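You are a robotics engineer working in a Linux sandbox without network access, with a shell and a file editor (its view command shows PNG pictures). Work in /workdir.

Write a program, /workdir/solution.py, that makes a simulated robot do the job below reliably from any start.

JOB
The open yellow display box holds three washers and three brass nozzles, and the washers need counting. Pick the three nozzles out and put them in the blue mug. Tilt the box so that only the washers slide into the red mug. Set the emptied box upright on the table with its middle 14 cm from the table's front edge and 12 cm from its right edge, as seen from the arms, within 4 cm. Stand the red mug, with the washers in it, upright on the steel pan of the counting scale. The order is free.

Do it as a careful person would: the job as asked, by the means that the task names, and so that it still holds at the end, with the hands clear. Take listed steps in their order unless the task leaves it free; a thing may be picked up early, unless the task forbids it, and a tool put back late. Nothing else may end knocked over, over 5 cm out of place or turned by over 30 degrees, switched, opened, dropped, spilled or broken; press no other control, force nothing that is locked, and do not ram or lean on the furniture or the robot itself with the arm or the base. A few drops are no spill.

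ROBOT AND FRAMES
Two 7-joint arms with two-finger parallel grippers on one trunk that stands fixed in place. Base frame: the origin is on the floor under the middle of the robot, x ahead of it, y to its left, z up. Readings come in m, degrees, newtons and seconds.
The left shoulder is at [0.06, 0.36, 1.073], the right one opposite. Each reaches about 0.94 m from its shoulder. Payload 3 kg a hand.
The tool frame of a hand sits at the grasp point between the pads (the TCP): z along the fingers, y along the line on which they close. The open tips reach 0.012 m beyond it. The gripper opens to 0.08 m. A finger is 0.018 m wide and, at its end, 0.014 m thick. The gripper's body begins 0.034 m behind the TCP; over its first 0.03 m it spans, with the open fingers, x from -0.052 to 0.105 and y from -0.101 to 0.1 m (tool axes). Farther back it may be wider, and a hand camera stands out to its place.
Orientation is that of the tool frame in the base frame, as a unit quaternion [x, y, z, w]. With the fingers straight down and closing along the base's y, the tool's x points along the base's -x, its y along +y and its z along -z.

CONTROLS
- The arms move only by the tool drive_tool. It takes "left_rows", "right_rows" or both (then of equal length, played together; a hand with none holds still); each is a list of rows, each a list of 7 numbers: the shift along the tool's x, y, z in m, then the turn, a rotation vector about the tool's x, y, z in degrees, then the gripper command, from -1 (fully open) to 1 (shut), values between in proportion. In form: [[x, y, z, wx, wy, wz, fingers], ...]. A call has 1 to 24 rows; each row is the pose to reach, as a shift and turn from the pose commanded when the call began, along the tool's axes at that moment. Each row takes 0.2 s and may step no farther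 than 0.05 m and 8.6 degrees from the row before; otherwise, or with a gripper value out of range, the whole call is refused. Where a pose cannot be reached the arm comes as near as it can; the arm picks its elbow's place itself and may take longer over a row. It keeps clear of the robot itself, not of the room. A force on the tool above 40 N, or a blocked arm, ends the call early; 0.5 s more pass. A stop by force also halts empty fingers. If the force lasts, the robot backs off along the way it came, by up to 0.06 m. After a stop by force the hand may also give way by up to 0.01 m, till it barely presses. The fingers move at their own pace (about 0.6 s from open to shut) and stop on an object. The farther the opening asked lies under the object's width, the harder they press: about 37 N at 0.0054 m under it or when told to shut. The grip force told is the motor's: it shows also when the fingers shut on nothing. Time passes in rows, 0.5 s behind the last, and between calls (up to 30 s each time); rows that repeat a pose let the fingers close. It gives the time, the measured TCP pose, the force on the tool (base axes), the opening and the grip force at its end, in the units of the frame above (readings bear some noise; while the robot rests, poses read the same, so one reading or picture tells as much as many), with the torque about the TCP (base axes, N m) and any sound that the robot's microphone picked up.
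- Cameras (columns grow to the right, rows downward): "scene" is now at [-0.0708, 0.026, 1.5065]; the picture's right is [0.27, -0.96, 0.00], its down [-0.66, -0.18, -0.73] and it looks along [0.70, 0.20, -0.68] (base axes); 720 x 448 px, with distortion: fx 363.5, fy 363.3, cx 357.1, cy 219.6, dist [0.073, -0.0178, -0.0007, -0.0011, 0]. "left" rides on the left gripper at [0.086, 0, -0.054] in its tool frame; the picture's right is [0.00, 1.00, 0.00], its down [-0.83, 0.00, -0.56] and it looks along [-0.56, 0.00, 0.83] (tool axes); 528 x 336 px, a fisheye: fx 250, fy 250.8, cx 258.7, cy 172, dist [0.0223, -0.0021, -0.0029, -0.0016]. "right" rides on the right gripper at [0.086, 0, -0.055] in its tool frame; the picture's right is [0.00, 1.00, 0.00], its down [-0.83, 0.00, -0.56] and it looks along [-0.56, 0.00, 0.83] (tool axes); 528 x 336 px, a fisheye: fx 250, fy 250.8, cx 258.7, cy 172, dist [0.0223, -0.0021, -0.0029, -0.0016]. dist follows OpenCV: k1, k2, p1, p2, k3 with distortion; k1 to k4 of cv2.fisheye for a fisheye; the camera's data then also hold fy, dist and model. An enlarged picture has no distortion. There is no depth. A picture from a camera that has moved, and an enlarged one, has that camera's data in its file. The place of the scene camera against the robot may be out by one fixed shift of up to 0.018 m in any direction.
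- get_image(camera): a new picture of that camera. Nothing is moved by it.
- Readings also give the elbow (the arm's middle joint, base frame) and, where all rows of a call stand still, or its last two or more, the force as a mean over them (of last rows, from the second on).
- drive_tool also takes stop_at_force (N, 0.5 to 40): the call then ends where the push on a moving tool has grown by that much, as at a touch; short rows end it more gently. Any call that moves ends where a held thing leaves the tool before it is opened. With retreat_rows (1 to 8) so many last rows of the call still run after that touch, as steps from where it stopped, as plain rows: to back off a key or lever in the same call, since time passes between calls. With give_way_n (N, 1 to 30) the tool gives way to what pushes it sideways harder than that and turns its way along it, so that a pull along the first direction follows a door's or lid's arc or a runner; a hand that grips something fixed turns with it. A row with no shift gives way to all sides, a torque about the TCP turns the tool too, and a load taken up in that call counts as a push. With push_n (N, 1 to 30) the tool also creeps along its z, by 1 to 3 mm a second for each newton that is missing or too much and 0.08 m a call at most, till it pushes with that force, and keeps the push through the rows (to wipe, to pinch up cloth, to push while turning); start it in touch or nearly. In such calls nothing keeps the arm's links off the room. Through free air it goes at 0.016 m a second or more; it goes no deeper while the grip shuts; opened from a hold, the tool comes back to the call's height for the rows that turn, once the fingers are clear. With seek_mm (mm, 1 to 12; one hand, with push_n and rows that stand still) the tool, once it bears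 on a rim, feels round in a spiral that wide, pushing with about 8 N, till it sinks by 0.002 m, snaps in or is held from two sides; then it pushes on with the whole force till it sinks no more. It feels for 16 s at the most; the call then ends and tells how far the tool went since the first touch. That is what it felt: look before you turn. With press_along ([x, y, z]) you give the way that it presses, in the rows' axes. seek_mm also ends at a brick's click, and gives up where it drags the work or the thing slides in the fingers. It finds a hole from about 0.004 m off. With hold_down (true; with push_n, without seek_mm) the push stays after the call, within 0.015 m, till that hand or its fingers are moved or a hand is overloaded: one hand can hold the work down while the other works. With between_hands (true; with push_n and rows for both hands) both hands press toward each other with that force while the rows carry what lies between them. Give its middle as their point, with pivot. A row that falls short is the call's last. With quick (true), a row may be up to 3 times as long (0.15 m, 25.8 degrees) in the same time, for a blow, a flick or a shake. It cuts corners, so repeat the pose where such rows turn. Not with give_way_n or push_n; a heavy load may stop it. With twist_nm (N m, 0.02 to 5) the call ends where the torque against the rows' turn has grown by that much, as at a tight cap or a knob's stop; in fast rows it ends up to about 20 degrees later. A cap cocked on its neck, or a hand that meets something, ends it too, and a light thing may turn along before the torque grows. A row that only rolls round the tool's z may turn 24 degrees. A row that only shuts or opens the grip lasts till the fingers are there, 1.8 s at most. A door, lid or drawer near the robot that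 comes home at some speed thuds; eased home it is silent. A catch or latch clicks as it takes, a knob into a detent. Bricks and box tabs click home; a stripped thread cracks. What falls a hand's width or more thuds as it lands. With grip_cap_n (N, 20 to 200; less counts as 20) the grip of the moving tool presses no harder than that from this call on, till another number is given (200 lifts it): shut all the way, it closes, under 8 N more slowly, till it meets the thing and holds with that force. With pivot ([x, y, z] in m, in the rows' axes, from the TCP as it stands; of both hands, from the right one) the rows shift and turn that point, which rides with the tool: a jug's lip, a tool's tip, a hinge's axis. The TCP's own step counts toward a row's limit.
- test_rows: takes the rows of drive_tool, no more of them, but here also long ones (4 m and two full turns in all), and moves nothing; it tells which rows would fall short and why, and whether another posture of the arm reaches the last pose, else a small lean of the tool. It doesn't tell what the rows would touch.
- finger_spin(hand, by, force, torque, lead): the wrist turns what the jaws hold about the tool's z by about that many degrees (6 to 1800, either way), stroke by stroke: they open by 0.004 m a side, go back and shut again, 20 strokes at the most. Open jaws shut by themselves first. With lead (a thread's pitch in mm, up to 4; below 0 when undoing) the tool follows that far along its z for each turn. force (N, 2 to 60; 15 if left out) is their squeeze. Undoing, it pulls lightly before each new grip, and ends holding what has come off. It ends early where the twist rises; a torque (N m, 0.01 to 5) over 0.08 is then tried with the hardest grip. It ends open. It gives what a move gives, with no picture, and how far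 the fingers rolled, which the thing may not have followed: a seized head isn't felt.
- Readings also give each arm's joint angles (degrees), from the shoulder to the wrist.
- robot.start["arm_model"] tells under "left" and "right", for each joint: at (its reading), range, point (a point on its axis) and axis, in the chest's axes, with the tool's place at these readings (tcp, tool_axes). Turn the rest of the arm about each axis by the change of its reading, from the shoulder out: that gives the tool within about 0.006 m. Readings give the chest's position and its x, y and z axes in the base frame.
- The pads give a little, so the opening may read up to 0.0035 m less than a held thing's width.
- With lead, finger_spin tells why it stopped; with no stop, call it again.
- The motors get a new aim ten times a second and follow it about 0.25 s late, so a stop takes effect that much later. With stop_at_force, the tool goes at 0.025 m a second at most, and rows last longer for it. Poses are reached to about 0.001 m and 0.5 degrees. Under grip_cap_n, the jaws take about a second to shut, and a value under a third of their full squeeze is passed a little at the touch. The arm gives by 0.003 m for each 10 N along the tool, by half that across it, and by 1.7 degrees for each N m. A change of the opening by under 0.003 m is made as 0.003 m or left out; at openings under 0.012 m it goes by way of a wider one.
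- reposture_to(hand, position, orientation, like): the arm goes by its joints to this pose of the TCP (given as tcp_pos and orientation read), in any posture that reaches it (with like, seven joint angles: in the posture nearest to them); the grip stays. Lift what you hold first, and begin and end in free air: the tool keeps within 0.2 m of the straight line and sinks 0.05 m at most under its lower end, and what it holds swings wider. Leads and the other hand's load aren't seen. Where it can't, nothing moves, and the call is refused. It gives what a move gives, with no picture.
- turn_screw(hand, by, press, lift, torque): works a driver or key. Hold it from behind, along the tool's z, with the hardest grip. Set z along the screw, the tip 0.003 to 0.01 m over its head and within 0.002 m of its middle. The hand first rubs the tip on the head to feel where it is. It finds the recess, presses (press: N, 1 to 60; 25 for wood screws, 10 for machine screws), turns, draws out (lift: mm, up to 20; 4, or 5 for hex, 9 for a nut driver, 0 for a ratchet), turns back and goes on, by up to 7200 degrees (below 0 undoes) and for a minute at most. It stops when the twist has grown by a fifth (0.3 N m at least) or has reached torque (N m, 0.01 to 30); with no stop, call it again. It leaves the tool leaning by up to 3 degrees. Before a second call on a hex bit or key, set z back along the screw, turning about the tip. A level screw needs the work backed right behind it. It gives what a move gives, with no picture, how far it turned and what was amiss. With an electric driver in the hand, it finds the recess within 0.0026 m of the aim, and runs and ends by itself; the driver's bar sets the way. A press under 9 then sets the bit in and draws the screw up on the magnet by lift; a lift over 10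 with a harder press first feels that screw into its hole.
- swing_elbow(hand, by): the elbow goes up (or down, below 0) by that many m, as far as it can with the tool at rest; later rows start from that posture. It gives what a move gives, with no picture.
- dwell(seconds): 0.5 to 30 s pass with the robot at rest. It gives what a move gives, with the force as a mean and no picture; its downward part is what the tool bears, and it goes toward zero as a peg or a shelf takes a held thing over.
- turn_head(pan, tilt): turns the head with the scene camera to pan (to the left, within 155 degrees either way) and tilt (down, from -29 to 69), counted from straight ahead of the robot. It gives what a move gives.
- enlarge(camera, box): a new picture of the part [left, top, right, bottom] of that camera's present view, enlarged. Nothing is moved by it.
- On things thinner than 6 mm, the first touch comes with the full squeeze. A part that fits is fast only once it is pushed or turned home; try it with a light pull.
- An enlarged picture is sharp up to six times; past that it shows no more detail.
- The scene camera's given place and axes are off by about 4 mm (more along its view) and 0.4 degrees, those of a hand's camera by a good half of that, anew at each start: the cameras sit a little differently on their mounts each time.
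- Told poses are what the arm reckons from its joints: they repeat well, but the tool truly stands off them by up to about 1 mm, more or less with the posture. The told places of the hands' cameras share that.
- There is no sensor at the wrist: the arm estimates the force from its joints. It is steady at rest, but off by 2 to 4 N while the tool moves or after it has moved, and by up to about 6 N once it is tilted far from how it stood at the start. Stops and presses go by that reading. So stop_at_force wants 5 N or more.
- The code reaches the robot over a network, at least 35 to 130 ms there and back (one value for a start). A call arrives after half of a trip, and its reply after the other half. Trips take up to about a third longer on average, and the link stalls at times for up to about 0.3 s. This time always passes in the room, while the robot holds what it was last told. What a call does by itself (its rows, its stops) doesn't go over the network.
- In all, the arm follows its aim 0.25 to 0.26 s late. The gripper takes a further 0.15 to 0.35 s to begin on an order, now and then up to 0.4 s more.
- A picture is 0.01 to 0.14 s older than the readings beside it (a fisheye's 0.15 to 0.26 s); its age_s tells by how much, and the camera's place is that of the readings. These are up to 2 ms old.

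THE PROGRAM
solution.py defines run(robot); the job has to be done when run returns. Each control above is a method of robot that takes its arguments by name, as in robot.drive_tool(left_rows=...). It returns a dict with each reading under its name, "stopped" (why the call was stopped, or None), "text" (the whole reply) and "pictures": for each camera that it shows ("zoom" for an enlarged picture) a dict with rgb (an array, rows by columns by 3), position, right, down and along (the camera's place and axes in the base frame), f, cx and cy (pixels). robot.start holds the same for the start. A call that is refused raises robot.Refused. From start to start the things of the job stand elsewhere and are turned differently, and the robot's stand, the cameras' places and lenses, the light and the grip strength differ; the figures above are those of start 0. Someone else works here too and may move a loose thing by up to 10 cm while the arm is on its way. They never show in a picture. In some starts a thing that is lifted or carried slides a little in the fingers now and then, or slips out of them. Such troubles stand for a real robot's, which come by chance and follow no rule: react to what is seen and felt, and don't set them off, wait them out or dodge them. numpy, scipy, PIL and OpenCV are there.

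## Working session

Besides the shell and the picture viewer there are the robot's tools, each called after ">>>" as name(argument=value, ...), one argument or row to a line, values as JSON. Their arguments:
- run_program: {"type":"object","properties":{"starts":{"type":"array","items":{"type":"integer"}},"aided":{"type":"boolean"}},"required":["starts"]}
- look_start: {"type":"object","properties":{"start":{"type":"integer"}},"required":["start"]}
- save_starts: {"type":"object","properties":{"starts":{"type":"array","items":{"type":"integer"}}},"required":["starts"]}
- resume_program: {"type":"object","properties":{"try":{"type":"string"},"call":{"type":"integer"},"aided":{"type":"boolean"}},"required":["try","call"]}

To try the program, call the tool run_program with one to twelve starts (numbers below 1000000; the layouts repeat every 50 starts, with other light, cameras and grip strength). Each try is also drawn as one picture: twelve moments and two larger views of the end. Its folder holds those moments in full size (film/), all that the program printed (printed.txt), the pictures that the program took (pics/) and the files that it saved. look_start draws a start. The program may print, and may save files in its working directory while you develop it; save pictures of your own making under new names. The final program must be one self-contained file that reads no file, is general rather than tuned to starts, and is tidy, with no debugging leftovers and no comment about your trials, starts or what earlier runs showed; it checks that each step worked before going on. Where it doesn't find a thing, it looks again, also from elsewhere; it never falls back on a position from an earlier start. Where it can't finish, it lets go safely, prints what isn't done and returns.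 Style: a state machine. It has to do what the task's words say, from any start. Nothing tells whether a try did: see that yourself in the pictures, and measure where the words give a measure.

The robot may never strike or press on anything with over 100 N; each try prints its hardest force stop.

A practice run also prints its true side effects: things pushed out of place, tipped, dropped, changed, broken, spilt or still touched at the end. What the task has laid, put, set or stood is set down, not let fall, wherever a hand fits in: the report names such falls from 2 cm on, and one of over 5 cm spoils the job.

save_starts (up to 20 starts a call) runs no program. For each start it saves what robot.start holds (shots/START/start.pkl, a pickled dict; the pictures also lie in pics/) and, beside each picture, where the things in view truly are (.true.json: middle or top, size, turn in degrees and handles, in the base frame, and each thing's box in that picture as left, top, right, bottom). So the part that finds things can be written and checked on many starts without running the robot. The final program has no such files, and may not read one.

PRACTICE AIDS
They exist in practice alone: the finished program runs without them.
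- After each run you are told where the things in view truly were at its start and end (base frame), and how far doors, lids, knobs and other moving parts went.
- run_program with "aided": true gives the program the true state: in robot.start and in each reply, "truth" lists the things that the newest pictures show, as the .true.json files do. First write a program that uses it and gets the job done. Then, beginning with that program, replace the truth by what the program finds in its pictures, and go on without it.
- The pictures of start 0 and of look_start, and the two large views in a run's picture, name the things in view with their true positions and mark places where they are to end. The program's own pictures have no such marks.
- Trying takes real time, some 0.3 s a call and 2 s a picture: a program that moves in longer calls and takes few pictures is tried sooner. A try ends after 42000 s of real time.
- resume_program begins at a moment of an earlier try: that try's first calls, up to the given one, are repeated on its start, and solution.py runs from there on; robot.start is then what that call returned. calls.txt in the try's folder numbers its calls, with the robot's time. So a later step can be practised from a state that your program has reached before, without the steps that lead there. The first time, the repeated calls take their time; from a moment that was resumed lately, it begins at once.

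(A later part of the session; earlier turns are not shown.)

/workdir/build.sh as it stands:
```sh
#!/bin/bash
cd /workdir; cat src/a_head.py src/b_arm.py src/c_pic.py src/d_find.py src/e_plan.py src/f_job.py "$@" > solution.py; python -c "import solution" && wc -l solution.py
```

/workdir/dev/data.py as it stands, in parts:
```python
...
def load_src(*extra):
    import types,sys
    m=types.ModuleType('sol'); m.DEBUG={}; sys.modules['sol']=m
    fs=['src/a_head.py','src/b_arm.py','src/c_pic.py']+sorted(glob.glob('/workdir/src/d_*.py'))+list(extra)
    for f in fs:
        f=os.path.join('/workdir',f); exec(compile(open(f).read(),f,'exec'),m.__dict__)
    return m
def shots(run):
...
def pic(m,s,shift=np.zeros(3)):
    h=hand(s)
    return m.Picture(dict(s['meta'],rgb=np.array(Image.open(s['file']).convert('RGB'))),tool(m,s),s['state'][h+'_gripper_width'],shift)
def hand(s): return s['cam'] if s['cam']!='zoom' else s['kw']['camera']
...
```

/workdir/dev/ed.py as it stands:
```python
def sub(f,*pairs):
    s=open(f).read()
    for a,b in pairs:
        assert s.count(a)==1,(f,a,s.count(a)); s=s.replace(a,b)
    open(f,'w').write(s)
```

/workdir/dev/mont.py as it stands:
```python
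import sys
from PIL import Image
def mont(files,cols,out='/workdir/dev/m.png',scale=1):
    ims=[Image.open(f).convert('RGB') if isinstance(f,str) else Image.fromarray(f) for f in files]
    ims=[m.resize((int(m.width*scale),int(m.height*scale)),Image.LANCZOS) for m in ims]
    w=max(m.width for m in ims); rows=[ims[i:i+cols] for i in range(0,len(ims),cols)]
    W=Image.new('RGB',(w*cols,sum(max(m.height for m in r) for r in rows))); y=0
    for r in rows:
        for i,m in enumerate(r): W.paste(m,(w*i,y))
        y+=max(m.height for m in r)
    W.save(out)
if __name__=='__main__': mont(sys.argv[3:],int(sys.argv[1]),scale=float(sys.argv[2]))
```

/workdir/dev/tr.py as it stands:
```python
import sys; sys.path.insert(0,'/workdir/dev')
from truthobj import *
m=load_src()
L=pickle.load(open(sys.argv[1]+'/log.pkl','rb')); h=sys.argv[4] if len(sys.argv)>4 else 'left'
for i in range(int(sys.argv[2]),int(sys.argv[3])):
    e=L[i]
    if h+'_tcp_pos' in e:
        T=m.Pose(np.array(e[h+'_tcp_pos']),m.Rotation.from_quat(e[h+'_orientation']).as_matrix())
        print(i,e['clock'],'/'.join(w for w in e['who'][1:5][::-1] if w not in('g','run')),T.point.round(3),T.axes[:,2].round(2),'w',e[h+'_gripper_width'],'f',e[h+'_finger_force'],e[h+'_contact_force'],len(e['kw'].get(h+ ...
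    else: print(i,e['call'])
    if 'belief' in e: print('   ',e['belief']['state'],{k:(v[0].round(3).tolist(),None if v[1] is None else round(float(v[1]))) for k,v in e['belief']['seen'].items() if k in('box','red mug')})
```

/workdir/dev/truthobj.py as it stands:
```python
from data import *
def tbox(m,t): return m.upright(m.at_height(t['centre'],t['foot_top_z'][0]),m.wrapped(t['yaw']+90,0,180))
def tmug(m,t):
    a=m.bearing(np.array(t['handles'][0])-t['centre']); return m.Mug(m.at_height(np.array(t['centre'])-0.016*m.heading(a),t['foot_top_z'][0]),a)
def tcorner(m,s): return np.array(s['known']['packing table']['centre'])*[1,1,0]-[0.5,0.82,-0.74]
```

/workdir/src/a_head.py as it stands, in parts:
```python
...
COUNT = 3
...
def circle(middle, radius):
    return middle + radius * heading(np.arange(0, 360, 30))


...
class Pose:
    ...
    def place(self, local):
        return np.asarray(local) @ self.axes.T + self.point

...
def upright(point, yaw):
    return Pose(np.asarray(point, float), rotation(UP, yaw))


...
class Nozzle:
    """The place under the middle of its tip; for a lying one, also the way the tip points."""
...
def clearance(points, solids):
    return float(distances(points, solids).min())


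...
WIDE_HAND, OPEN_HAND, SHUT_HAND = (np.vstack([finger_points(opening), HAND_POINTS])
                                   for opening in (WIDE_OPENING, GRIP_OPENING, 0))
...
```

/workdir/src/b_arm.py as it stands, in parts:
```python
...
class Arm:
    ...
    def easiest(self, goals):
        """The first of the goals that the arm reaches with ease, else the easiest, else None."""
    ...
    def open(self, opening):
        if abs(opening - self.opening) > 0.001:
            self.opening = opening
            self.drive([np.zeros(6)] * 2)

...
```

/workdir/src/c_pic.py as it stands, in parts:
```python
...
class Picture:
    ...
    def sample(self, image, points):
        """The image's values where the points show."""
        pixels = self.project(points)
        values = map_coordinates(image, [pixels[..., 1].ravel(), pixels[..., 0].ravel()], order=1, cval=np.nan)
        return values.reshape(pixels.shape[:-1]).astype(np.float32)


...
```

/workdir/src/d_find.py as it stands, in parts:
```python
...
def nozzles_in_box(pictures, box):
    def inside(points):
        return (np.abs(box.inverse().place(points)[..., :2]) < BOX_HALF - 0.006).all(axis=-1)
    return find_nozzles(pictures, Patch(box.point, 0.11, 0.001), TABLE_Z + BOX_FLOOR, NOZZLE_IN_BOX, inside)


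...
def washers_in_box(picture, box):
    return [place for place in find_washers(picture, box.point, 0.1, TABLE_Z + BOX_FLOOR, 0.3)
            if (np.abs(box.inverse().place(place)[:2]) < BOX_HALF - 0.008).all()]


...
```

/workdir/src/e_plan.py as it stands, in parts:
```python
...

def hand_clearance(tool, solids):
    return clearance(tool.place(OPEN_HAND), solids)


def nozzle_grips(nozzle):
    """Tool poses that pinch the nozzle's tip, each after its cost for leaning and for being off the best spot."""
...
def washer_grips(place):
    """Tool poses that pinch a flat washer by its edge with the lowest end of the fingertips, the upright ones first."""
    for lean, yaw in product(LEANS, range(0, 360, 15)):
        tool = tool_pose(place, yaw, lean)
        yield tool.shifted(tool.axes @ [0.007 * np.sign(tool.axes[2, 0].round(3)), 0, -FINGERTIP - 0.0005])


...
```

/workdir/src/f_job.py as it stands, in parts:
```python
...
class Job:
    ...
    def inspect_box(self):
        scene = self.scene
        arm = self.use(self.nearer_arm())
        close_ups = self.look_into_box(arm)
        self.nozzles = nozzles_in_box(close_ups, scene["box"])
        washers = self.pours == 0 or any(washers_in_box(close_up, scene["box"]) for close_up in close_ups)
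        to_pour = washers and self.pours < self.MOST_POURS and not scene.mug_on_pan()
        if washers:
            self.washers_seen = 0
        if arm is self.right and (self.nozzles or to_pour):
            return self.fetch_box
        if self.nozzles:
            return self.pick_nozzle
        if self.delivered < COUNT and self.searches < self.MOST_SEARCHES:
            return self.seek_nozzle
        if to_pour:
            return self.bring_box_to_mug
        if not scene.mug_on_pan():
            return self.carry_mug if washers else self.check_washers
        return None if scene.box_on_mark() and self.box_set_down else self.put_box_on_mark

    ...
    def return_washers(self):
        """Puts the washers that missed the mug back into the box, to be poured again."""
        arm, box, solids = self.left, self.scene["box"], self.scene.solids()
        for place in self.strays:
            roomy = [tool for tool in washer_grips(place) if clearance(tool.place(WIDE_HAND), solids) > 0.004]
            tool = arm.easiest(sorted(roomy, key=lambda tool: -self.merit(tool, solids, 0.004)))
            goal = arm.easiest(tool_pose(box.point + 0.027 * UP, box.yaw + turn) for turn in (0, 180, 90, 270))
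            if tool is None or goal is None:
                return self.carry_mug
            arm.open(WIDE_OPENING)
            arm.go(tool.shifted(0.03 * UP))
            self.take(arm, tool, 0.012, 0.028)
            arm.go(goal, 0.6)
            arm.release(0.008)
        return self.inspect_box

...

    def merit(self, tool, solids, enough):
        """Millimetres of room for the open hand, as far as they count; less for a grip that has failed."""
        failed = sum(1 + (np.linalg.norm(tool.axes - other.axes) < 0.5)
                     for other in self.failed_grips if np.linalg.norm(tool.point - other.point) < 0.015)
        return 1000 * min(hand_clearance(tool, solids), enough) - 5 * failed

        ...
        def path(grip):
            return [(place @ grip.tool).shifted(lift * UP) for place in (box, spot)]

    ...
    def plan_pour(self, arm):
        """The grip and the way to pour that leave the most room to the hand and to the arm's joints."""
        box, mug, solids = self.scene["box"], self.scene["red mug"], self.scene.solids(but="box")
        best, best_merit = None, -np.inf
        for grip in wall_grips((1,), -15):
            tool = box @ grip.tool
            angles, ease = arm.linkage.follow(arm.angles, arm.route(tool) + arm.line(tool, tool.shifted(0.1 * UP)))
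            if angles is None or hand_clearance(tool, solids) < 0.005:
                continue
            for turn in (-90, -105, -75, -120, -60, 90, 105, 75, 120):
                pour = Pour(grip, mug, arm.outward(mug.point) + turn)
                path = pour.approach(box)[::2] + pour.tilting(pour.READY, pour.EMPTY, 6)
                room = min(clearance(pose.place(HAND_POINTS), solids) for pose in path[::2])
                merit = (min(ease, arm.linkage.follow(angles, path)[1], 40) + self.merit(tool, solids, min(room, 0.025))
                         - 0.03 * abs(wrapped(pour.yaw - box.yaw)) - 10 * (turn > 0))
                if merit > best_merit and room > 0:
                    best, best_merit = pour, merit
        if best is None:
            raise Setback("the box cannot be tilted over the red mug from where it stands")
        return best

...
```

>>> resume_program(
  try="017_start32",
  call=104,
  aided=true,
)

```text
start 32: the program ran to its end; ended at 667 s after 169 calls; force stops 0; side effects: washer on the floor; picture: runs/020_start32/film.png
truly, at the start (base frame, m): glue nozzle middle [0.775, -0.12, 0.766], turned 90.0 degrees; enamel mug middle [0.578, 0.4, 0.78], turned -174.0 degrees; glue nozzle middle [0.785, -0.16, 0.766], turned 90.0 degrees; glue nozzle middle [0.775, -0.2, 0.766], turned 90.0 degrees; display box middle [0.78, -0.16, 0.765], turned -90.0 degrees; enamel mug middle [0.446, 0.094, 0.78], turned 86.0 degrees; washer middle [0.815, -0.2, 0.745], turned 90.0 degrees; washer middle [0.815, -0.12, 0.745], turned 90.0 degrees; packing table middle [0.9, 0.52, 0.37], turned 90.0 degrees; scale pan top [0.875, 0.14, 0.82], turned -90.0 degrees; counting scale article dial middle [0.72, 0.245,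 0.801], turned to 0.0 degrees (shut 0.0, open 120.0); counting scale tare button middle [0.704, 0.14, 0.796], slid to -0.0 (shut 0.0, open 0.004)
truly, at the end (base frame, m): enamel mug middle [0.578, 0.399, 0.78], turned -174.0 degrees; display box middle [0.538, -0.176, 0.765], turned -90.0 degrees; enamel mug middle [0.872, 0.158, 0.86], turned 45.0 degrees; packing table middle [0.9, 0.52, 0.37], turned 90.0 degrees; scale pan top [0.875, 0.14, 0.819], turned -90.0 degrees
truly, parts that move: counting scale article dial turns from 0 (shut) to 120 (open) degrees: 0 at the start, 0 to 0 on the way, 0 at the end; counting scale tare button slides from 0 (shut) to 4 (open) mm: -0 at the start, -0 to -0 on the way, -0 at the end; counting scale power switch turns from 0 (shut) to 56 (open) degrees: -0 at the start, -0 to -0 on the way, -0 at the end; counting scale pan slides from 0 (shut) to 16 (open) mm: 1.5 at the start, 1.5 to 3.7 on the way, 2.2 at the end; bag sealer time dial turns from 0 (shut) to 140 (open) degrees: 0 at the start, 0 to 0 on the way, 0 at the end
   note 31 332.3 ['heard: thud, thud, thud']
pick_nozzle: the left hand shut to 0.0 mm and does not hold the thing
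All steps are done, but only 2 of the washers could be told apart in the red mug; none shows in the box or around the mug.
```

```bash
cd /workdir && cat runs/020_start32/states.txt; python - <<'E'
import glob,sys,pickle; sys.path.insert(0,'dev')
from mont import mont
L=pickle.load(open('runs/020_start32/log.pkl','rb'))
f=sorted(glob.glob('runs/020_start32/pics/*zoom.png')); E=[(i,e) for i,e in enumerate(L) if e['call']=='enlarge']
f=f[-len(E):]
print([(i,[w for w in e['who'] if w in('inspect_box','check_washers','watch_red_mug')][0][:5]) for i,e in E])
sel=[x for x,(i,e) in zip(f,E) if 44<i<115]
mont(sel,4,scale=.72)
for i,e in enumerate(L):
    if e.get('belief',{}).get('nozzles'): print(i,e['belief']['nozzles'],[(t['name'],t['centre']) for t in e.get('truth') or [] if t['name']=='washer'])
E
```

```text
2:survey 12:inspect_box=0 18:bring_box_to_mug 30:empty_box 33:set_box_down 40:inspect_box=0 48:check_washers 58:return_washers 79:inspect_box=1 86:pick_nozzle 92:recover 94:survey 94:inspect_box=0 101:bring_box_to_mug 112:empty_box 119:set_box_down 128:inspect_box=0 135:check_washers 145:carry_mug 162:inspect_box=0
[(14, 'inspe'), (17, 'inspe'), (44, 'inspe'), (47, 'inspe'), (51, 'check'), (54, 'check'), (57, 'check'), (82, 'inspe'), (85, 'inspe'), (97, 'inspe'), (100, 'inspe'), (115, 'watch'), (131, 'inspe'), (134, 'inspe'), (138, 'check'), (141, 'check'), (144, 'check'), (164, 'inspe'), (167, 'inspe')]
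85 [(array([ 0.5386735 , -0.17591881,  0.744     ]), np.float64(270.0))] [('washer', [0.545, -0.175, 0.745]), ('washer', [0.728, -1.49, 0.012]), ('washer', [0.534, -0.175, 0.748])]
91 [(array([ 0.5386735 , -0.17591881,  0.744     ]), np.float64(270.0))] [('washer', [0.545, -0.175, 0.745]), ('washer', [0.728, -1.49, 0.012]), ('washer', [0.526, -0.174, 0.748])]
93 [(array([ 0.5386735 , -0.17591881,  0.744     ]), np.float64(270.0))] [('washer', [0.545, -0.175, 0.745]), ('washer', [0.728, -1.49, 0.012]), ('washer', [0.52, -0.174, 0.745])]
```

View /workdir/dev/m.png

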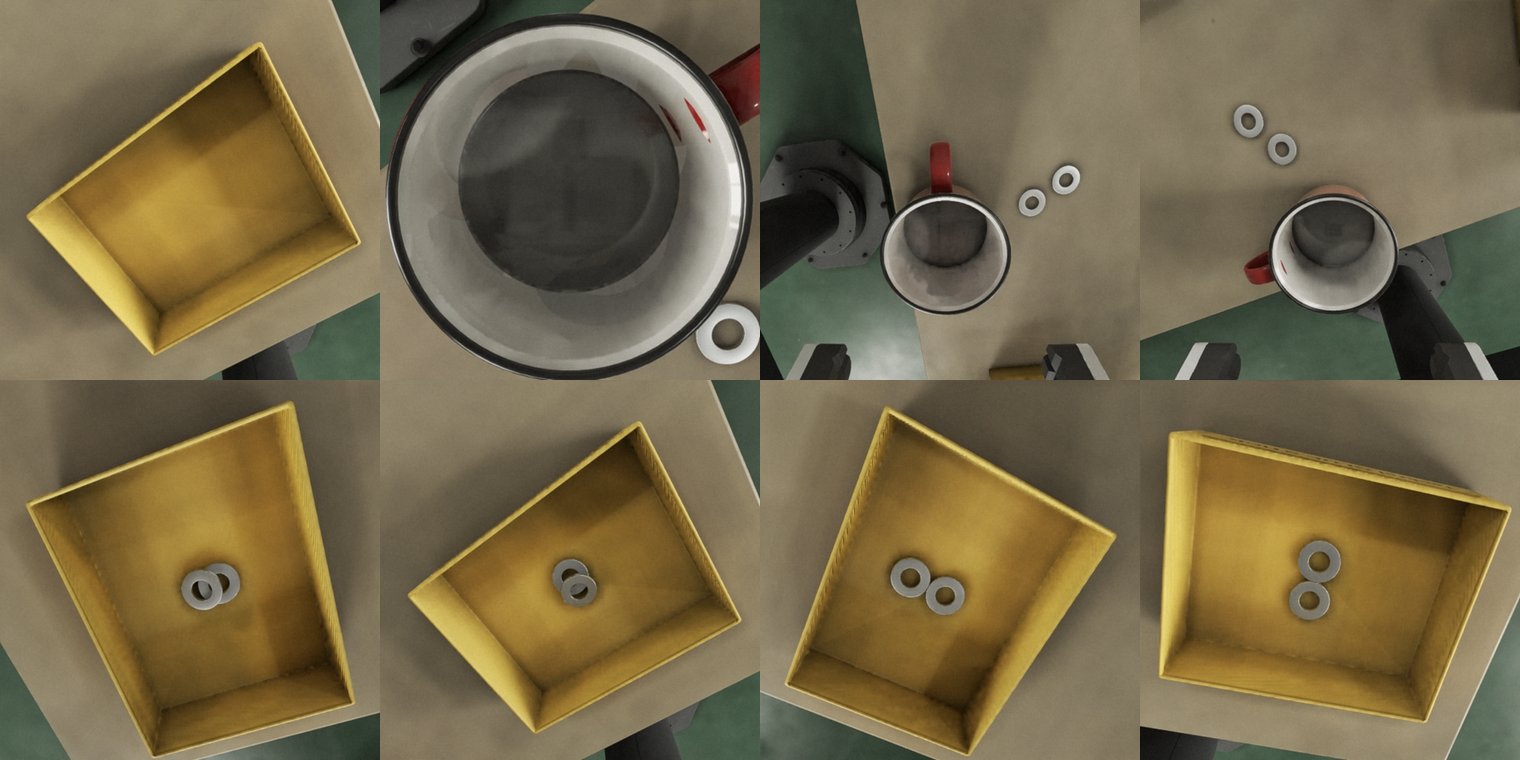

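```bash
cd /workdir && cat dev/t_noz.py | head -40; cat > dev/t_col2.py <<'E'
import sys; sys.path.insert(0,'/workdir/dev')
from truthobj import *
m=load_src()
for r in sorted(glob.glob('runs/01[1-7]*')):
    if not os.path.exists(r+'/log.pkl') or '014' in r: continue
    L=pickle.load(open(r+'/log.pkl','rb')); T=[];W=[]
    for s in shots(r):
        if s['cam']=='zoom' and 'look_into_box' in s['who'] and s['i']<100:
            b=next((e['belief'] for e in L[s['i']:] if 'belief' in e),None)
            if b is None: continue
            p=pic(m,s,b['shifts'][hand(s)=='right'])
            for foot,lying in b['nozzles']:
                T.append(np.nanmedian(p.sample(p.yellow,m.circle(m.Nozzle(foot,lying).tip,0.002))))
            if s['i']>28 and s['i']<60:
              for w in m.washers_in_box(p,m.upright(*b['seen']['box'])):
                W.append(np.nanmedian(p.sample(p.yellow,m.circle(w+.003*m.UP,0.009))))
    print(r[5:],'tips %.2f-%.2f'%(min(T),max(T)),'washers',np.round(np.percentile(W,[0,50,100]),2) if W else '')
E
python dev/t_col2.py 2>&1 | grep -v Warn
```

```text
import sys,time; sys.path.insert(0,'/workdir/dev')
from truthobj import *
m=load_src(); kind=sys.argv[1]; ims=[]
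for r in sorted(glob.glob('/workdir/runs/010_*')):
    S=list(shots(r)); S=[s for s in S if 'two' in s['who']]
    W=S[0::2]; Z=S[1::2]; t=tbox(m,things(W[0],'display box')[0])
    e=m.camera_shift([pic(m,s) for s in W[:2]],[tool(m,s) for s in W[:2]],t)
    print(r[-7:],'shift',(e*1000).round(1))
    for k in range(0,len(W)-1,2):
        pair=(Z if kind=='z' else W)[k:k+2]; P=[pic(m,s) for s in pair]
        for p,s in zip(P,pair): p.position+=tool(m,s).axes@e
        z=Z[k]['meta']; mid=np.array(z['position'])+np.array(z['along'])*(0.74-z['position'][2])/z['along'][2]
        inbox=m.level_distance(mid,t.point)<0.05; floor=0.744 if inbox else 0.74
        t0=time.time(); N=m.nozzles_in_box(P,t) if inbox else m.nozzles_on_table(P,mid,[m.Solid(t.place([0,0,.05]),m.BOX_HALF,t.yaw),m.scale_solid(m.upright(pair[0]['known']['scale pan']['top'],0))]+[x for g in things(pair[0],'enamel mug') for x in tmug(m,g).solids()]); dt=time.time()-t0
        T=[x for x in things(pair[0],'glue nozzle') if np.abs(np.subtract(x['centre'],mid))[:2].max()<(0.075 if inbox else 0.15)]
        line=f"  {k} {'box' if inbox else 'tab'} true {[x['tilt'] for x in T]} {np.round(m.DEBUG['n'],2)}"
        for n in N:
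            c=n.foot if n.lying is None else n.foot-0.0115*m.heading(n.lying)
            x=min(things(pair[0],'glue nozzle'),key=lambda x:m.level_distance(x['centre'],c))
            line+=f" {'S' if n.lying is None else 'L'}{x['tilt']}{((c-x['centre'])[:2]*1000).round().astype(int)}"
        T=[x for x in things(pair[0],'washer') if np.abs(np.subtract(x['centre'],mid))[:2].max()<(0.075 if inbox else 0.11)]
        pass
        if k and len(sys.argv)>2: ims+=[pair[1]['file'],show(m.DEBUG['pale'],-1,1)]
        for p in P[:0]:
            w=m.find_washers(p,mid,0.085 if inbox else 0.12,floor); line+=f" {np.round(m.DEBUG['w'],2)}"+''.join('!' for x in w if min([m.level_distance(x,y['centre']) for y in things(pair[0],'washer')]+[1])>0.006)
        print(line.replace('0.','.'))
print(dt)
from mont import mont
if ims: mont(ims[:40],8,scale=0.37)
011_start0 tips 0.11-0.38 washers [0.01 0.1  0.87]
011_start1 tips 0.14-0.42 washers [0.07 0.15 0.86]
012_start2 tips 0.12-0.40 washers [0.06 0.13 0.78]
012_start3 tips 0.19-0.42 washers [0.06 0.14 0.84]
012_start4 tips 0.19-0.40 washers [0.11 0.18 0.96]
012_start5 tips 0.17-0.39 washers [0.11 0.17 0.62]
012_start6 tips 0.13-0.33 washers [0.03 0.08 0.44]
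012_start7 tips 0.17-0.43 washers [0.08 0.15 0.91]
013_start10 tips 0.17-0.39 washers [0.02 0.11 0.92]
013_start11 tips 0.07-0.38 washers [0.07 0.15 0.85]
013_start8 tips 0.17-0.39 washers [0.03 0.1  0.63]
013_start9 tips 0.22-0.38 washers [0.07 0.1  0.35]
015_start21 tips 0.17-0.38 washers [0.08 0.13 0.8 ]
015_start22 tips 0.18-0.41 washers [0.1  0.17 0.97]
015_start23 tips 0.21-0.39 washers [0.09 0.17 1.02]
015_start24 tips 0.14-0.44 washers [0.05 0.12 0.79]
015_start25 tips 0.09-0.40 washers [0.04 0.17 0.78]
015_start26 tips 0.17-0.41 washers [0.07 0.14 0.88]
015_start27 tips 0.20-0.41 washers [0.11 0.19 0.56]
016_start22 tips 0.17-0.39 washers [0.1  0.17 0.99]
016_start25 tips 0.10-0.39 washers [0.04 0.19 0.99]
016_start26 tips 0.17-0.40 washers [0.07 0.14 0.87]
017_start28 tips 0.17-0.39 washers [0.09 0.17 0.55]
017_start29 tips 0.10-0.38 washers [0.01 0.08 0.92]
017_start30 tips 0.22-0.43 washers [0.11 0.2  0.62]
017_start31 tips 0.19-0.44 washers [0.11 0.17 0.91]
017_start32 tips 0.16-0.41 washers [0.09 0.17 0.95]
017_start33 tips 0.17-0.41 washers [0.07 0.15 0.59]
```

```bash
cd /workdir && python - <<'E'
import sys; sys.path.insert(0,'dev')
from ed import sub
sub('src/f_job.py',
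('self.nozzles = nozzles_in_box(close_ups, scene["box"])','self.nozzles = nozzles_in_box(close_ups, scene["box"]) if self.delivered < COUNT else []'),
('''            roomy = [tool for tool in washer_grips(place) if clearance(tool.place(WIDE_HAND), solids) > 0.004]
            tool = arm.easiest(sorted(roomy, key=lambda tool: -self.merit(tool, solids, 0.004)))
''','''            tool = arm.easiest(tool for tool in washer_grips(place) if self.merit(tool, solids, 0.012, WIDE_HAND) > 4)
'''),
('def merit(self, tool, solids, enough):','def merit(self, tool, solids, enough, hand=OPEN_HAND):'),
('return 1000 * min(hand_clearance(tool, solids), enough) - 5 * failed','return 1000 * min(clearance(tool.place(hand), solids), enough) - 5 * failed'),
('if angles is None or hand_clearance(tool, solids) < 0.005:','if angles is None or clearance(tool.place(OPEN_HAND), solids) < 0.005:'))
sub('src/e_plan.py',('''def hand_clearance(tool, solids):
    return clearance(tool.place(OPEN_HAND), solids)


''',''))
E
./build.sh dev/aid_state.py dev/aid_log.py
```

```text
1573 solution.py
```

>>> run_program(
  starts=[34,35,36,37,38,39,30],
)

```text
start 34: the program ran to its end; ended at 442 s after 180 calls; force stops 0; side effects: none; picture: runs/021_start34/film.png
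truly, at the start (base frame, m): glue nozzle middle [0.725, -0.12, 0.766], turned 90.0 degrees; enamel mug middle [0.439, 0.204, 0.78], turned 93.0 degrees; glue nozzle middle [0.735, -0.16, 0.766], turned 90.0 degrees; glue nozzle middle [0.725, -0.2, 0.766], turned 90.0 degrees; display box middle [0.73, -0.16, 0.765], turned -90.0 degrees; enamel mug middle [0.542, 0.002, 0.78], turned -88.0 degrees; washer middle [0.765, -0.2, 0.745], turned 90.0 degrees; washer middle [0.765, -0.12, 0.745], turned 90.0 degrees; packing table middle [0.85, 0.52, 0.37], turned 90.0 degrees; scale pan top [0.825, 0.14, 0.82], turned -90.0 degrees; counting scale article dial middle [0.67, 0.245, 0.801], turned to 0.0 degrees (shut 0.0, open 120.0); counting scale tare button middle [0.654, 0.14, 0.796], slid to -0.0 (shut 0.0, open 0.004); counting scale power switch middle [0.64, 0.025, 0.804], turned to -0.0 degrees (shut 0.0, open 56.0); counting scale pan middle [0.825, 0.14, 0.819], slid to 0.0015 (shut 0.0, open 0.016)
truly, at the end (base frame, m): enamel mug middle [0.439, 0.204, 0.78], turned 93.0 degrees; glue nozzle middle [0.445, 0.168, 0.766], turned 122.0 degrees; glue nozzle middle [0.446, 0.204, 0.766], turned 63.0 degrees; display box middle [0.489, -0.178, 0.765], turned -90.0 degrees; enamel mug middle [0.839, 0.141, 0.86], turned -14.0 degrees; packing table middle [0.85, 0.52, 0.37], turned 90.0 degrees; scale pan top [0.825, 0.14, 0.819], turned -90.0 degrees
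truly, parts that move: counting scale article dial turns from 0 (shut) to 120 (open) degrees: 0 at the start, 0 to 0 on the way, 0 at the end; counting scale tare button slides from 0 (shut) to 4 (open) mm: -0 at the start, -0 to -0 on the way, -0 at the end; counting scale power switch turns from 0 (shut) to 56 (open) degrees: -0 at the start, -0 to -0 on the way, -0 at the end; counting scale pan slides from 0 (shut) to 16 (open) mm: 1.5 at the start, 1.5 to 4.7 on the way, 2.3 at the end
   note 127 309.4 ['heard: thud, thud']
The job is done.

start 35: the program ran to its end; ended at 446 s after 181 calls; force stops 0; side effects: none; picture: runs/021_start35/film.png
truly, at the start (base frame, m): glue nozzle middle [0.775, -0.17, 0.766], turned 90.0 degrees; enamel mug middle [0.534, 0.223, 0.78], turned -103.0 degrees; glue nozzle middle [0.785, -0.21, 0.766], turned 90.0 degrees; glue nozzle middle [0.775, -0.25, 0.766], turned 90.0 degrees; display box middle [0.78, -0.21, 0.765], turned -90.0 degrees; enamel mug middle [0.518, -0.017, 0.78], turned -135.0 degrees; packing table middle [0.9, 0.47, 0.37], turned 90.0 degrees; scale pan top [0.875, 0.09, 0.82], turned -90.0 degrees; counting scale tare button middle [0.704, 0.09, 0.796], slid to -0.0 (shut 0.0, open 0.004); counting scale power switch middle [0.69, -0.025, 0.804], turned to -0.0 degrees (shut 0.0, open 56.0); counting scale article dial middle [0.72, 0.195, 0.801], turned to 0.0 degrees (shut 0.0, open 120.0)
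truly, at the end (base frame, m): glue nozzle middle [0.546, 0.253, 0.766], turned -130.0 degrees; enamel mug middle [0.534, 0.222, 0.78], turned -103.0 degrees; glue nozzle middle [0.546, 0.221, 0.766], turned 102.0 degrees; display box middle [0.542, -0.232, 0.765], turned -90.0 degrees; enamel mug middle [0.852, 0.09, 0.86], turned -135.0 degrees; washer middle [0.453, -0.033, 0.741], turned -74.0 degrees; packing table middle [0.9, 0.47, 0.37], turned 90.0 degrees; scale pan top [0.875, 0.09, 0.819], turned -90.0 degrees
truly, parts that move: counting scale tare button slides from 0 (shut) to 4 (open) mm: -0 at the start, -0 to -0 on the way, -0 at the end; counting scale power switch turns from 0 (shut) to 56 (open) degrees: -0 at the start, -0 to -0 on the way, -0 at the end; counting scale article dial turns from 0 (shut) to 120 (open) degrees: 0 at the start, 0 to 0 on the way, 0 at the end; counting scale pan slides from 0 (shut) to 16 (open) mm: 1.5 at the start, 1.5 to 3.7 on the way, 2.2 at the end
   note 116 274.2 ['heard: thud']
All steps are done, but only 2 of the washers could be told apart in the red mug; none shows in the box or around the mug.

start 36: the program ran to its end; ended at 475 s after 198 calls; force stops 0; side effects: none; picture: runs/021_start36/film.png
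truly, at the start (base frame, m): glue nozzle middle [0.775, -0.07, 0.766], turned 90.0 degrees; enamel mug middle [0.539, 0.464, 0.78], turned 86.0 degrees; glue nozzle middle [0.785, -0.11, 0.766], turned 90.0 degrees; glue nozzle middle [0.775, -0.15, 0.766], turned 90.0 degrees; display box middle [0.78, -0.11, 0.765], turned -90.0 degrees; enamel mug middle [0.504, 0.029, 0.78], turned 23.0 degrees; washer middle [0.745, -0.11, 0.745], turned 90.0 degrees; packing table middle [0.9, 0.57, 0.37], turned 90.0 degrees; scale pan top [0.875, 0.19, 0.82], turned -90.0 degrees; counting scale article dial middle [0.72, 0.295, 0.801], turned to 0.0 degrees (shut 0.0, open 120.0); counting scale tare button middle [0.704, 0.19, 0.796], slid to -0.0 (shut 0.0, open 0.004); counting scale power switch middle [0.69, 0.075, 0.804], turned to -0.0 degrees (shut 0.0, open 56.0); counting scale pan middle [0.875, 0.19, 0.819], slid to 0.0015 (shut 0.0, open 0.016)
truly, at the end (base frame, m): enamel mug middle [0.539, 0.464, 0.78], turned 86.0 degrees; display box middle [0.542, -0.131, 0.765], turned -90.0 degrees; enamel mug middle [0.887, 0.197, 0.86], turned 16.0 degrees; packing table middle [0.9, 0.57, 0.37], turned 90.0 degrees; scale pan top [0.875, 0.19, 0.819], turned -90.0 degrees
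truly, parts that move: counting scale article dial turns from 0 (shut) to 120 (open) degrees: 0 at the start, 0 to 0 on the way, 0 at the end; counting scale tare button slides from 0 (shut) to 4 (open) mm: -0 at the start, -0 to -0 on the way, -0 at the end; counting scale power switch turns from 0 (shut) to 56 (open) degrees: -0 at the start, -0 to -0 on the way, -0 at the end; counting scale pan slides from 0 (shut) to 16 (open) mm: 1.5 at the start, 1.5 to 3.9 on the way, 2.3 at the end; bag sealer time dial turns from 0 (shut) to 140 (open) degrees: 0 at the start, 0 to 0 on the way, 0 at the end
   note 66 154.2 ['stopped in row 6 (left hand): the held thing left the tool; the commanded pose is now the measured one']
carry_nozzle: the left hand lost what it held
   note 145 344.5 ['heard: thud']
All steps are done, but only 2 of the washers could be told apart in the red mug; none shows in the box or around the mug.

start 37: the program ran to its end; ended at 468 s after 185 calls; force stops 0; side effects: none; picture: runs/021_start37/film.png
truly, at the start (base frame, m): glue nozzle middle [0.725, -0.07, 0.766], turned 90.0 degrees; enamel mug middle [0.418, 0.452, 0.78], turned 34.0 degrees; glue nozzle middle [0.735, -0.11, 0.766], turned 90.0 degrees; glue nozzle middle [0.725, -0.15, 0.766], turned 90.0 degrees; display box middle [0.73, -0.11, 0.765], turned -90.0 degrees; enamel mug middle [0.41, 0.096, 0.78], turned 169.0 degrees; washer middle [0.765, -0.15, 0.745], turned 90.0 degrees; washer middle [0.695, -0.11, 0.745], turned 90.0 degrees; washer middle [0.765, -0.07, 0.745], turned 90.0 degrees; packing table middle [0.85, 0.57, 0.37], turned 90.0 degrees; scale pan top [0.825, 0.19, 0.82], turned -90.0 degrees; counting scale article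 dial middle [0.67, 0.295, 0.801], turned to 0.0 degrees (shut 0.0, open 120.0); counting scale tare button middle [0.654, 0.19, 0.796], slid to -0.0 (shut 0.0, open 0.004); counting scale power switch middle [0.64, 0.075, 0.804], turned to -0.0 degrees (shut 0.0, open 56.0); counting scale pan middle [0.825, 0.19, 0.819], slid to 0.0015 (shut 0.0, open 0.016)
truly, at the end (base frame, m): enamel mug middle [0.417, 0.452, 0.78], turned 33.0 degrees; glue nozzle middle [0.418, 0.429, 0.766], turned 69.0 degrees; display box middle [0.491, -0.133, 0.765], turned -90.0 degrees; enamel mug middle [0.818, 0.206, 0.86], turned 113.0 degrees; packing table middle [0.85, 0.57, 0.37], turned 90.0 degrees; scale pan top [0.825, 0.19, 0.819], turned -90.0 degrees
truly, parts that move: counting scale article dial turns from 0 (shut) to 120 (open) degrees: 0 at the start, 0 to 0 on the way, 0 at the end; counting scale tare button slides from 0 (shut) to 4 (open) mm: -0 at the start, -0 to -0 on the way, -0 at the end; counting scale power switch turns from 0 (shut) to 56 (open) degrees: -0 at the start, -0 to -0 on the way, -0 at the end; counting scale pan slides from 0 (shut) to 16 (open) mm: 1.5 at the start, 1.5 to 3.9 on the way, 2.3 at the end; bag sealer time dial turns from 0 (shut) to 140 (open) degrees: 0 at the start, 0 to 0 on the way, 0 at the end
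The job is done.

start 38: the program ran to its end; ended at 440 s after 181 calls; force stops 0; side effects: none; picture: runs/021_start38/film.png
truly, at the start (base frame, m): glue nozzle middle [0.725, -0.17, 0.766], turned 90.0 degrees; enamel mug middle [0.654, 0.316, 0.78], turned 76.0 degrees; glue nozzle middle [0.735, -0.21, 0.766], turned 90.0 degrees; glue nozzle middle [0.725, -0.25, 0.766], turned 90.0 degrees; display box middle [0.73, -0.21, 0.765], turned -90.0 degrees; enamel mug middle [0.441, 0.101, 0.78], turned -85.0 degrees; washer middle [0.765, -0.25, 0.745], turned 90.0 degrees; washer middle [0.695, -0.21, 0.745], turned 90.0 degrees; washer middle [0.765, -0.17, 0.745], turned 90.0 degrees; packing table middle [0.85, 0.47, 0.37], turned 90.0 degrees; scale pan top [0.825, 0.09, 0.82], turned -90.0 degrees; counting scale article dial middle [0.67, 0.195, 0.801], turned to 0.0 degrees (shut 0.0, open 120.0); counting scale tare button middle [0.654, 0.09, 0.796], slid to -0.0 (shut 0.0, open 0.004); counting scale power switch middle [0.64, -0.025, 0.804], turned to -0.0 degrees (shut 0.0, open 56.0); counting scale pan middle [0.825, 0.09, 0.819], slid to 0.0015 (shut 0.0, open 0.016)
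truly, at the end (base frame, m): enamel mug middle [0.653, 0.315, 0.78], turned 76.0 degrees; glue nozzle middle [0.653, 0.316, 0.766], turned -118.0 degrees; display box middle [0.49, -0.227, 0.765], turned -90.0 degrees; enamel mug middle [0.833, 0.103, 0.86], turned 32.0 degrees; packing table middle [0.85, 0.47, 0.37], turned 90.0 degrees; scale pan top [0.825, 0.09, 0.819], turned -90.0 degrees
truly, parts that move: counting scale article dial turns from 0 (shut) to 120 (open) degrees: 0 at the start, 0 to 0 on the way, 0 at the end; counting scale tare button slides from 0 (shut) to 4 (open) mm: -0 at the start, -0 to -0 on the way, -0 at the end; counting scale power switch turns from 0 (shut) to 56 (open) degrees: -0 at the start, -0 to -0 on the way, -0 at the end; counting scale pan slides from 0 (shut) to 16 (open) mm: 1.5 at the start, 1.5 to 4.5 on the way, 2.3 at the end
   note 128 308.2 ['heard: thud']
The job is done.

start 39: the program ran to its end; ended at 473 s after 194 calls; force stops 0; side effects: none; picture: runs/021_start39/film.png
truly, at the start (base frame, m): glue nozzle middle [0.725, -0.07, 0.766], turned 90.0 degrees; enamel mug middle [0.676, 0.431, 0.78], turned 45.0 degrees; glue nozzle middle [0.735, -0.11, 0.766], turned 90.0 degrees; glue nozzle middle [0.725, -0.15, 0.766], turned 90.0 degrees; display box middle [0.73, -0.11, 0.765], turned -90.0 degrees; enamel mug middle [0.561, 0.117, 0.78], turned 11.0 degrees; washer middle [0.765, -0.15, 0.745], turned 90.0 degrees; washer middle [0.695, -0.11, 0.745], turned 90.0 degrees; washer middle [0.765, -0.07, 0.745], turned 90.0 degrees; packing table middle [0.85, 0.57, 0.37], turned 90.0 degrees; scale pan top [0.825, 0.19, 0.82], turned -90.0 degrees; counting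 scale article dial middle [0.67, 0.295, 0.801], turned to 0.0 degrees (shut 0.0, open 120.0); counting scale tare button middle [0.654, 0.19, 0.796], slid to -0.0 (shut 0.0, open 0.004); counting scale power switch middle [0.64, 0.075, 0.804], turned to -0.0 degrees (shut 0.0, open 56.0)
truly, at the end (base frame, m): enamel mug middle [0.676, 0.431, 0.78], turned 45.0 degrees; display box middle [0.486, -0.124, 0.765], turned -88.0 degrees; enamel mug middle [0.824, 0.207, 0.86], turned 93.0 degrees; packing table middle [0.85, 0.57, 0.37], turned 90.0 degrees; scale pan top [0.825, 0.19, 0.819], turned -90.0 degrees
truly, parts that move: counting scale article dial turns from 0 (shut) to 120 (open) degrees: 0 at the start, 0 to 0 on the way, 0 at the end; counting scale tare button slides from 0 (shut) to 4 (open) mm: -0 at the start, -0 to -0 on the way, -0 at the end; counting scale power switch turns from 0 (shut) to 56 (open) degrees: -0 at the start, -0 to -0 on the way, -0 at the end; counting scale pan slides from 0 (shut) to 16 (open) mm: 1.5 at the start, 1.5 to 4.3 on the way, 2.3 at the end
   note 66 157.5 ['stopped in row 4 (left hand): the held thing left the tool; the commanded pose is now the measured one']
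carry_nozzle: the left hand lost what it held
The job is done.

start 30: the program ran to its end; ended at 628 s after 271 calls; force stops 0; side effects: none; picture: runs/021_start30/film.png
truly, at the start (base frame, m): glue nozzle middle [0.775, -0.17, 0.766], turned 90.0 degrees; enamel mug middle [0.617, 0.394, 0.78], turned 52.0 degrees; glue nozzle middle [0.785, -0.21, 0.766], turned 90.0 degrees; glue nozzle middle [0.775, -0.25, 0.766], turned 90.0 degrees; display box middle [0.78, -0.21, 0.765], turned -90.0 degrees; enamel mug middle [0.508, 0.112, 0.78], turned -52.0 degrees; washer middle [0.815, -0.25, 0.745], turned 90.0 degrees; washer middle [0.745, -0.21, 0.745], turned 90.0 degrees; washer middle [0.815, -0.17, 0.745], turned 90.0 degrees; packing table middle [0.9, 0.47, 0.37], turned 90.0 degrees; scale pan top [0.875, 0.09, 0.82], turned -90.0 degrees; counting scale article dial middle [0.72, 0.195, 0.801], turned to 0.0 degrees (shut 0.0, open 120.0); counting scale tare button middle [0.704, 0.09, 0.796], slid to -0.0 (shut 0.0, open 0.004); counting scale power switch middle [0.69, -0.025, 0.804], turned to -0.0 degrees (shut 0.0, open 56.0)
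truly, at the end (base frame, m): enamel mug middle [0.617, 0.394, 0.78], turned 52.0 degrees; display box middle [0.542, -0.227, 0.765], turned -90.0 degrees; enamel mug middle [0.857, 0.09, 0.86], turned -72.0 degrees; packing table middle [0.9, 0.47, 0.37], turned 90.0 degrees; scale pan top [0.875, 0.09, 0.819], turned -90.0 degrees
truly, parts that move: counting scale article dial turns from 0 (shut) to 120 (open) degrees: 0 at the start, 0 to 0 on the way, 0 at the end; counting scale tare button slides from 0 (shut) to 4 (open) mm: -0 at the start, -0 to -0 on the way, -0 at the end; counting scale power switch turns from 0 (shut) to 56 (open) degrees: -0 at the start, -0 to -0 on the way, -0 at the end; counting scale pan slides from 0 (shut) to 16 (open) mm: 1.5 at the start, 1.5 to 4.5 on the way, 2.3 at the end; bag sealer time dial turns from 0 (shut) to 140 (open) degrees: 0 at the start, 0 to 0 on the way, 0 at the end
   note 66 158.2 ['stopped in row 5 (left hand): the held thing left the tool; the commanded pose is now the measured one']
carry_nozzle: the left hand lost what it held
   note 84 200.1 ['heard: thud', 'stopped in row 19 (left hand): the held thing left the tool; the commanded pose is now the measured one']
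carry_nozzle: the left hand lost what it held
drag_nozzle: a nozzle could not be gripped where it was and had to be drawn out
   note 172 404.8 ['heard: thud']
   note 209 501.5 ['heard: thud', 'stopped in row 17 (left hand): the held thing left the tool; the commanded pose is now the measured one']
set_box_down: the left hand lost what it held
All steps are done, but only 1 of the washers could be told apart in the red mug; none shows in the box or around the mug.
```

```bash
cd /workdir && for s in 35 30; do cat runs/021_start$s/states.txt; done; python dev/tr.py runs/021_start35 112 132; python - <<'E'
import sys; sys.path.insert(0,'/workdir/dev')
from data import *; from mont import mont
ims=[]
S=list(shots('runs/021_start35'))
ims+=[s['file'] for s in S if s['cam']=='zoom' and 'inspect_box' in s['who'] and s['i']<112][-1:]
ims+=[s['file'] for s in S if s['cam']=='zoom' and 'watch_red_mug' in s['who']]
ims+=[s['file'] for s in S if s['cam']=='zoom' and 'check_washers' in s['who']]
for r in(36,30): ims+=[s['file'] for s in shots(f'runs/021_start{r}') if s['cam']=='zoom' and 'check_washers' in s['who']][:1]
ims+=[s['file'] for s in S if s['cam']=='left' and 'check_washers' in s['who']][:1]
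mont(ims,4,scale=.72)
E
```

```text
2:survey 10:inspect_box=3 17:fetch_box 28:inspect_box=3 36:pick_nozzle 42:carry_nozzle 45:lower_nozzle 49:count_nozzles=1,0.10 53:inspect_box=2 59:pick_nozzle 65:carry_nozzle 68:lower_nozzle 72:count_nozzles=2,0.20 77:inspect_box=1 83:pick_nozzle 89:carry_nozzle 93:lower_nozzle 97:count_nozzles=3,0.30 101:inspect_box=0 107:bring_box_to_mug 120:empty_box 128:set_box_down 138:inspect_box=0 146:check_washers 156:carry_mug 173:inspect_box=0
2:survey 10:inspect_box=3 17:fetch_box 28:inspect_box=3 36:pick_nozzle 42:carry_nozzle 45:lower_nozzle 49:count_nozzles=1,0.10 53:inspect_box=2 60:pick_nozzle 66:carry_nozzle 67:recover 69:survey 69:count_nozzles=1,0.10 73:inspect_box=2 79:pick_nozzle 84:carry_nozzle 85:recover 87:survey 87:count_nozzles=1,0.10 92:inspect_box=1 98:pick_nozzle 103:carry_nozzle 106:lower_nozzle 110:count_nozzles=2,0.20 115:inspect_box=0 121:seek_nozzle 134:pick_nozzle 134:drag_nozzle 140:recover 142:survey 142:inspect_box=0 149:seek_nozzle 162:pick_nozzle 167:carry_nozzle 170:lower_nozzle 174:count_nozzles=3,0.36 178:inspect_box=0 185:bring_box_to_mug 197:empty_box 205:set_box_down 210:recover 212:survey 212:inspect_box=0 219:check_washers 229:carry_mug 246:inspect_box=0 252:put_box_on_mark 263:inspect_box=0
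112 get_image
113 264.7 take_box/move/follow/play [ 0.484 -0.289  0.824] [ 0.26  0.   -0.97] w 0.0255 f 0.1 [1.5, -1.5, -0.1] 3 
114 267.3 take/feel/<genexpr>/play [ 0.483 -0.288  0.779] [ 0.26  0.   -0.97] w 0.0255 f 0.0 [0.9, -2.4, -0.1] 5 
115 269.5 bring_box_to_mug/take_box/take/take [ 0.483 -0.288  0.779] [ 0.26  0.   -0.97] w 0.0024 f 34.0 [1.0, -2.2, -0.3] 6 
116 274.2 bring_box_to_mug/follow/play [ 0.436 -0.235  0.894] [ 0.16 -0.12 -0.98] w 0.0024 f 34.3 [0.6, -2.6, -1.3] 21 
117 279.0 bring_box_to_mug/follow/play [0.419 0.02  0.947] [-0.32  0.06 -0.95] w 0.0024 f 33.9 [0.7, 0.0, -2.1] 21 
118 283.8 bring_box_to_mug/follow/play [0.556 0.129 0.986] [ 0.07  0.59 -0.8 ] w 0.0024 f 34.3 [1.5, -1.7, -2.8] 21 
119 288.5 bring_box_to_mug/follow/play [0.533 0.067 1.006] [ 0.42  0.84 -0.35] w 0.0024 f 34.5 [2.4, -0.8, -3.8] 21 
    bring_box_to_mug {'box': ([0.513, -0.215, 0.74], 0), 'red mug': ([0.53, -0.006, 0.74], 225)}
120 290.3 empty_box/watch_red_mug/go_to_look/open [0.533 0.067 1.006] [ 0.42  0.84 -0.35] w 0.0024 f 33.8 [2.4, -0.8, -3.7] 0 
121 293.4 go_to_look/go/follow/play [0.533 0.067 1.006] [ 0.42  0.84 -0.35] w 0.0024 f 34.0 [2.1, -1.6, -4.0] 0 
122 296.6 go_to_look/go/follow/play [0.533 0.067 1.006] [ 0.42  0.84 -0.35] w 0.0024 f 34.0 [2.5, -0.6, -3.9] 0 
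123 get_image
124 enlarge
125 300.6 empty_box/follow/play [0.495 0.019 0.996] [0.46 0.89 0.01] w 0.0024 f 34.3 [2.8, -0.6, -4.9] 15 
126 304.2 empty_box/follow/play [ 0.46  -0.029  0.972] [0.42 0.84 0.35] w 0.0031 f 34.3 [3.0, -0.3, -7.0] 15 
127 305.8  [ 0.46  -0.029  0.972] [0.42 0.84 0.35] w 0.0031 f 34.0 [3.0, -0.3, -7.0] 0 
    empty_box {'box': ([0.513, -0.215, 0.74], 0), 'red mug': ([0.53, -0.006, 0.74], 225)}
128 309.0 park/go/follow/play [ 0.46  -0.029  0.972] [0.42 0.84 0.35] w 0.0031 f 33.5 [2.2, 1.3, -6.0] 0 
129 312.1 park/go/follow/play [ 0.46  -0.029  0.972] [0.42 0.84 0.35] w 0.0031 f 34.0 [3.2, -0.5, -6.7] 0 
130 317.2 set_box_down/follow/play [0.576 0.128 0.991] [ 0.19  0.61 -0.77] w 0.0031 f 34.3 [1.6, -2.3, -3.1] 22 
131 322.2 set_box_down/follow/play [0.462 0.064 0.959] [-0.31  0.23 -0.92] w 0.0031 f 34.1 [1.0, 2.1, -2.4] 22 
```

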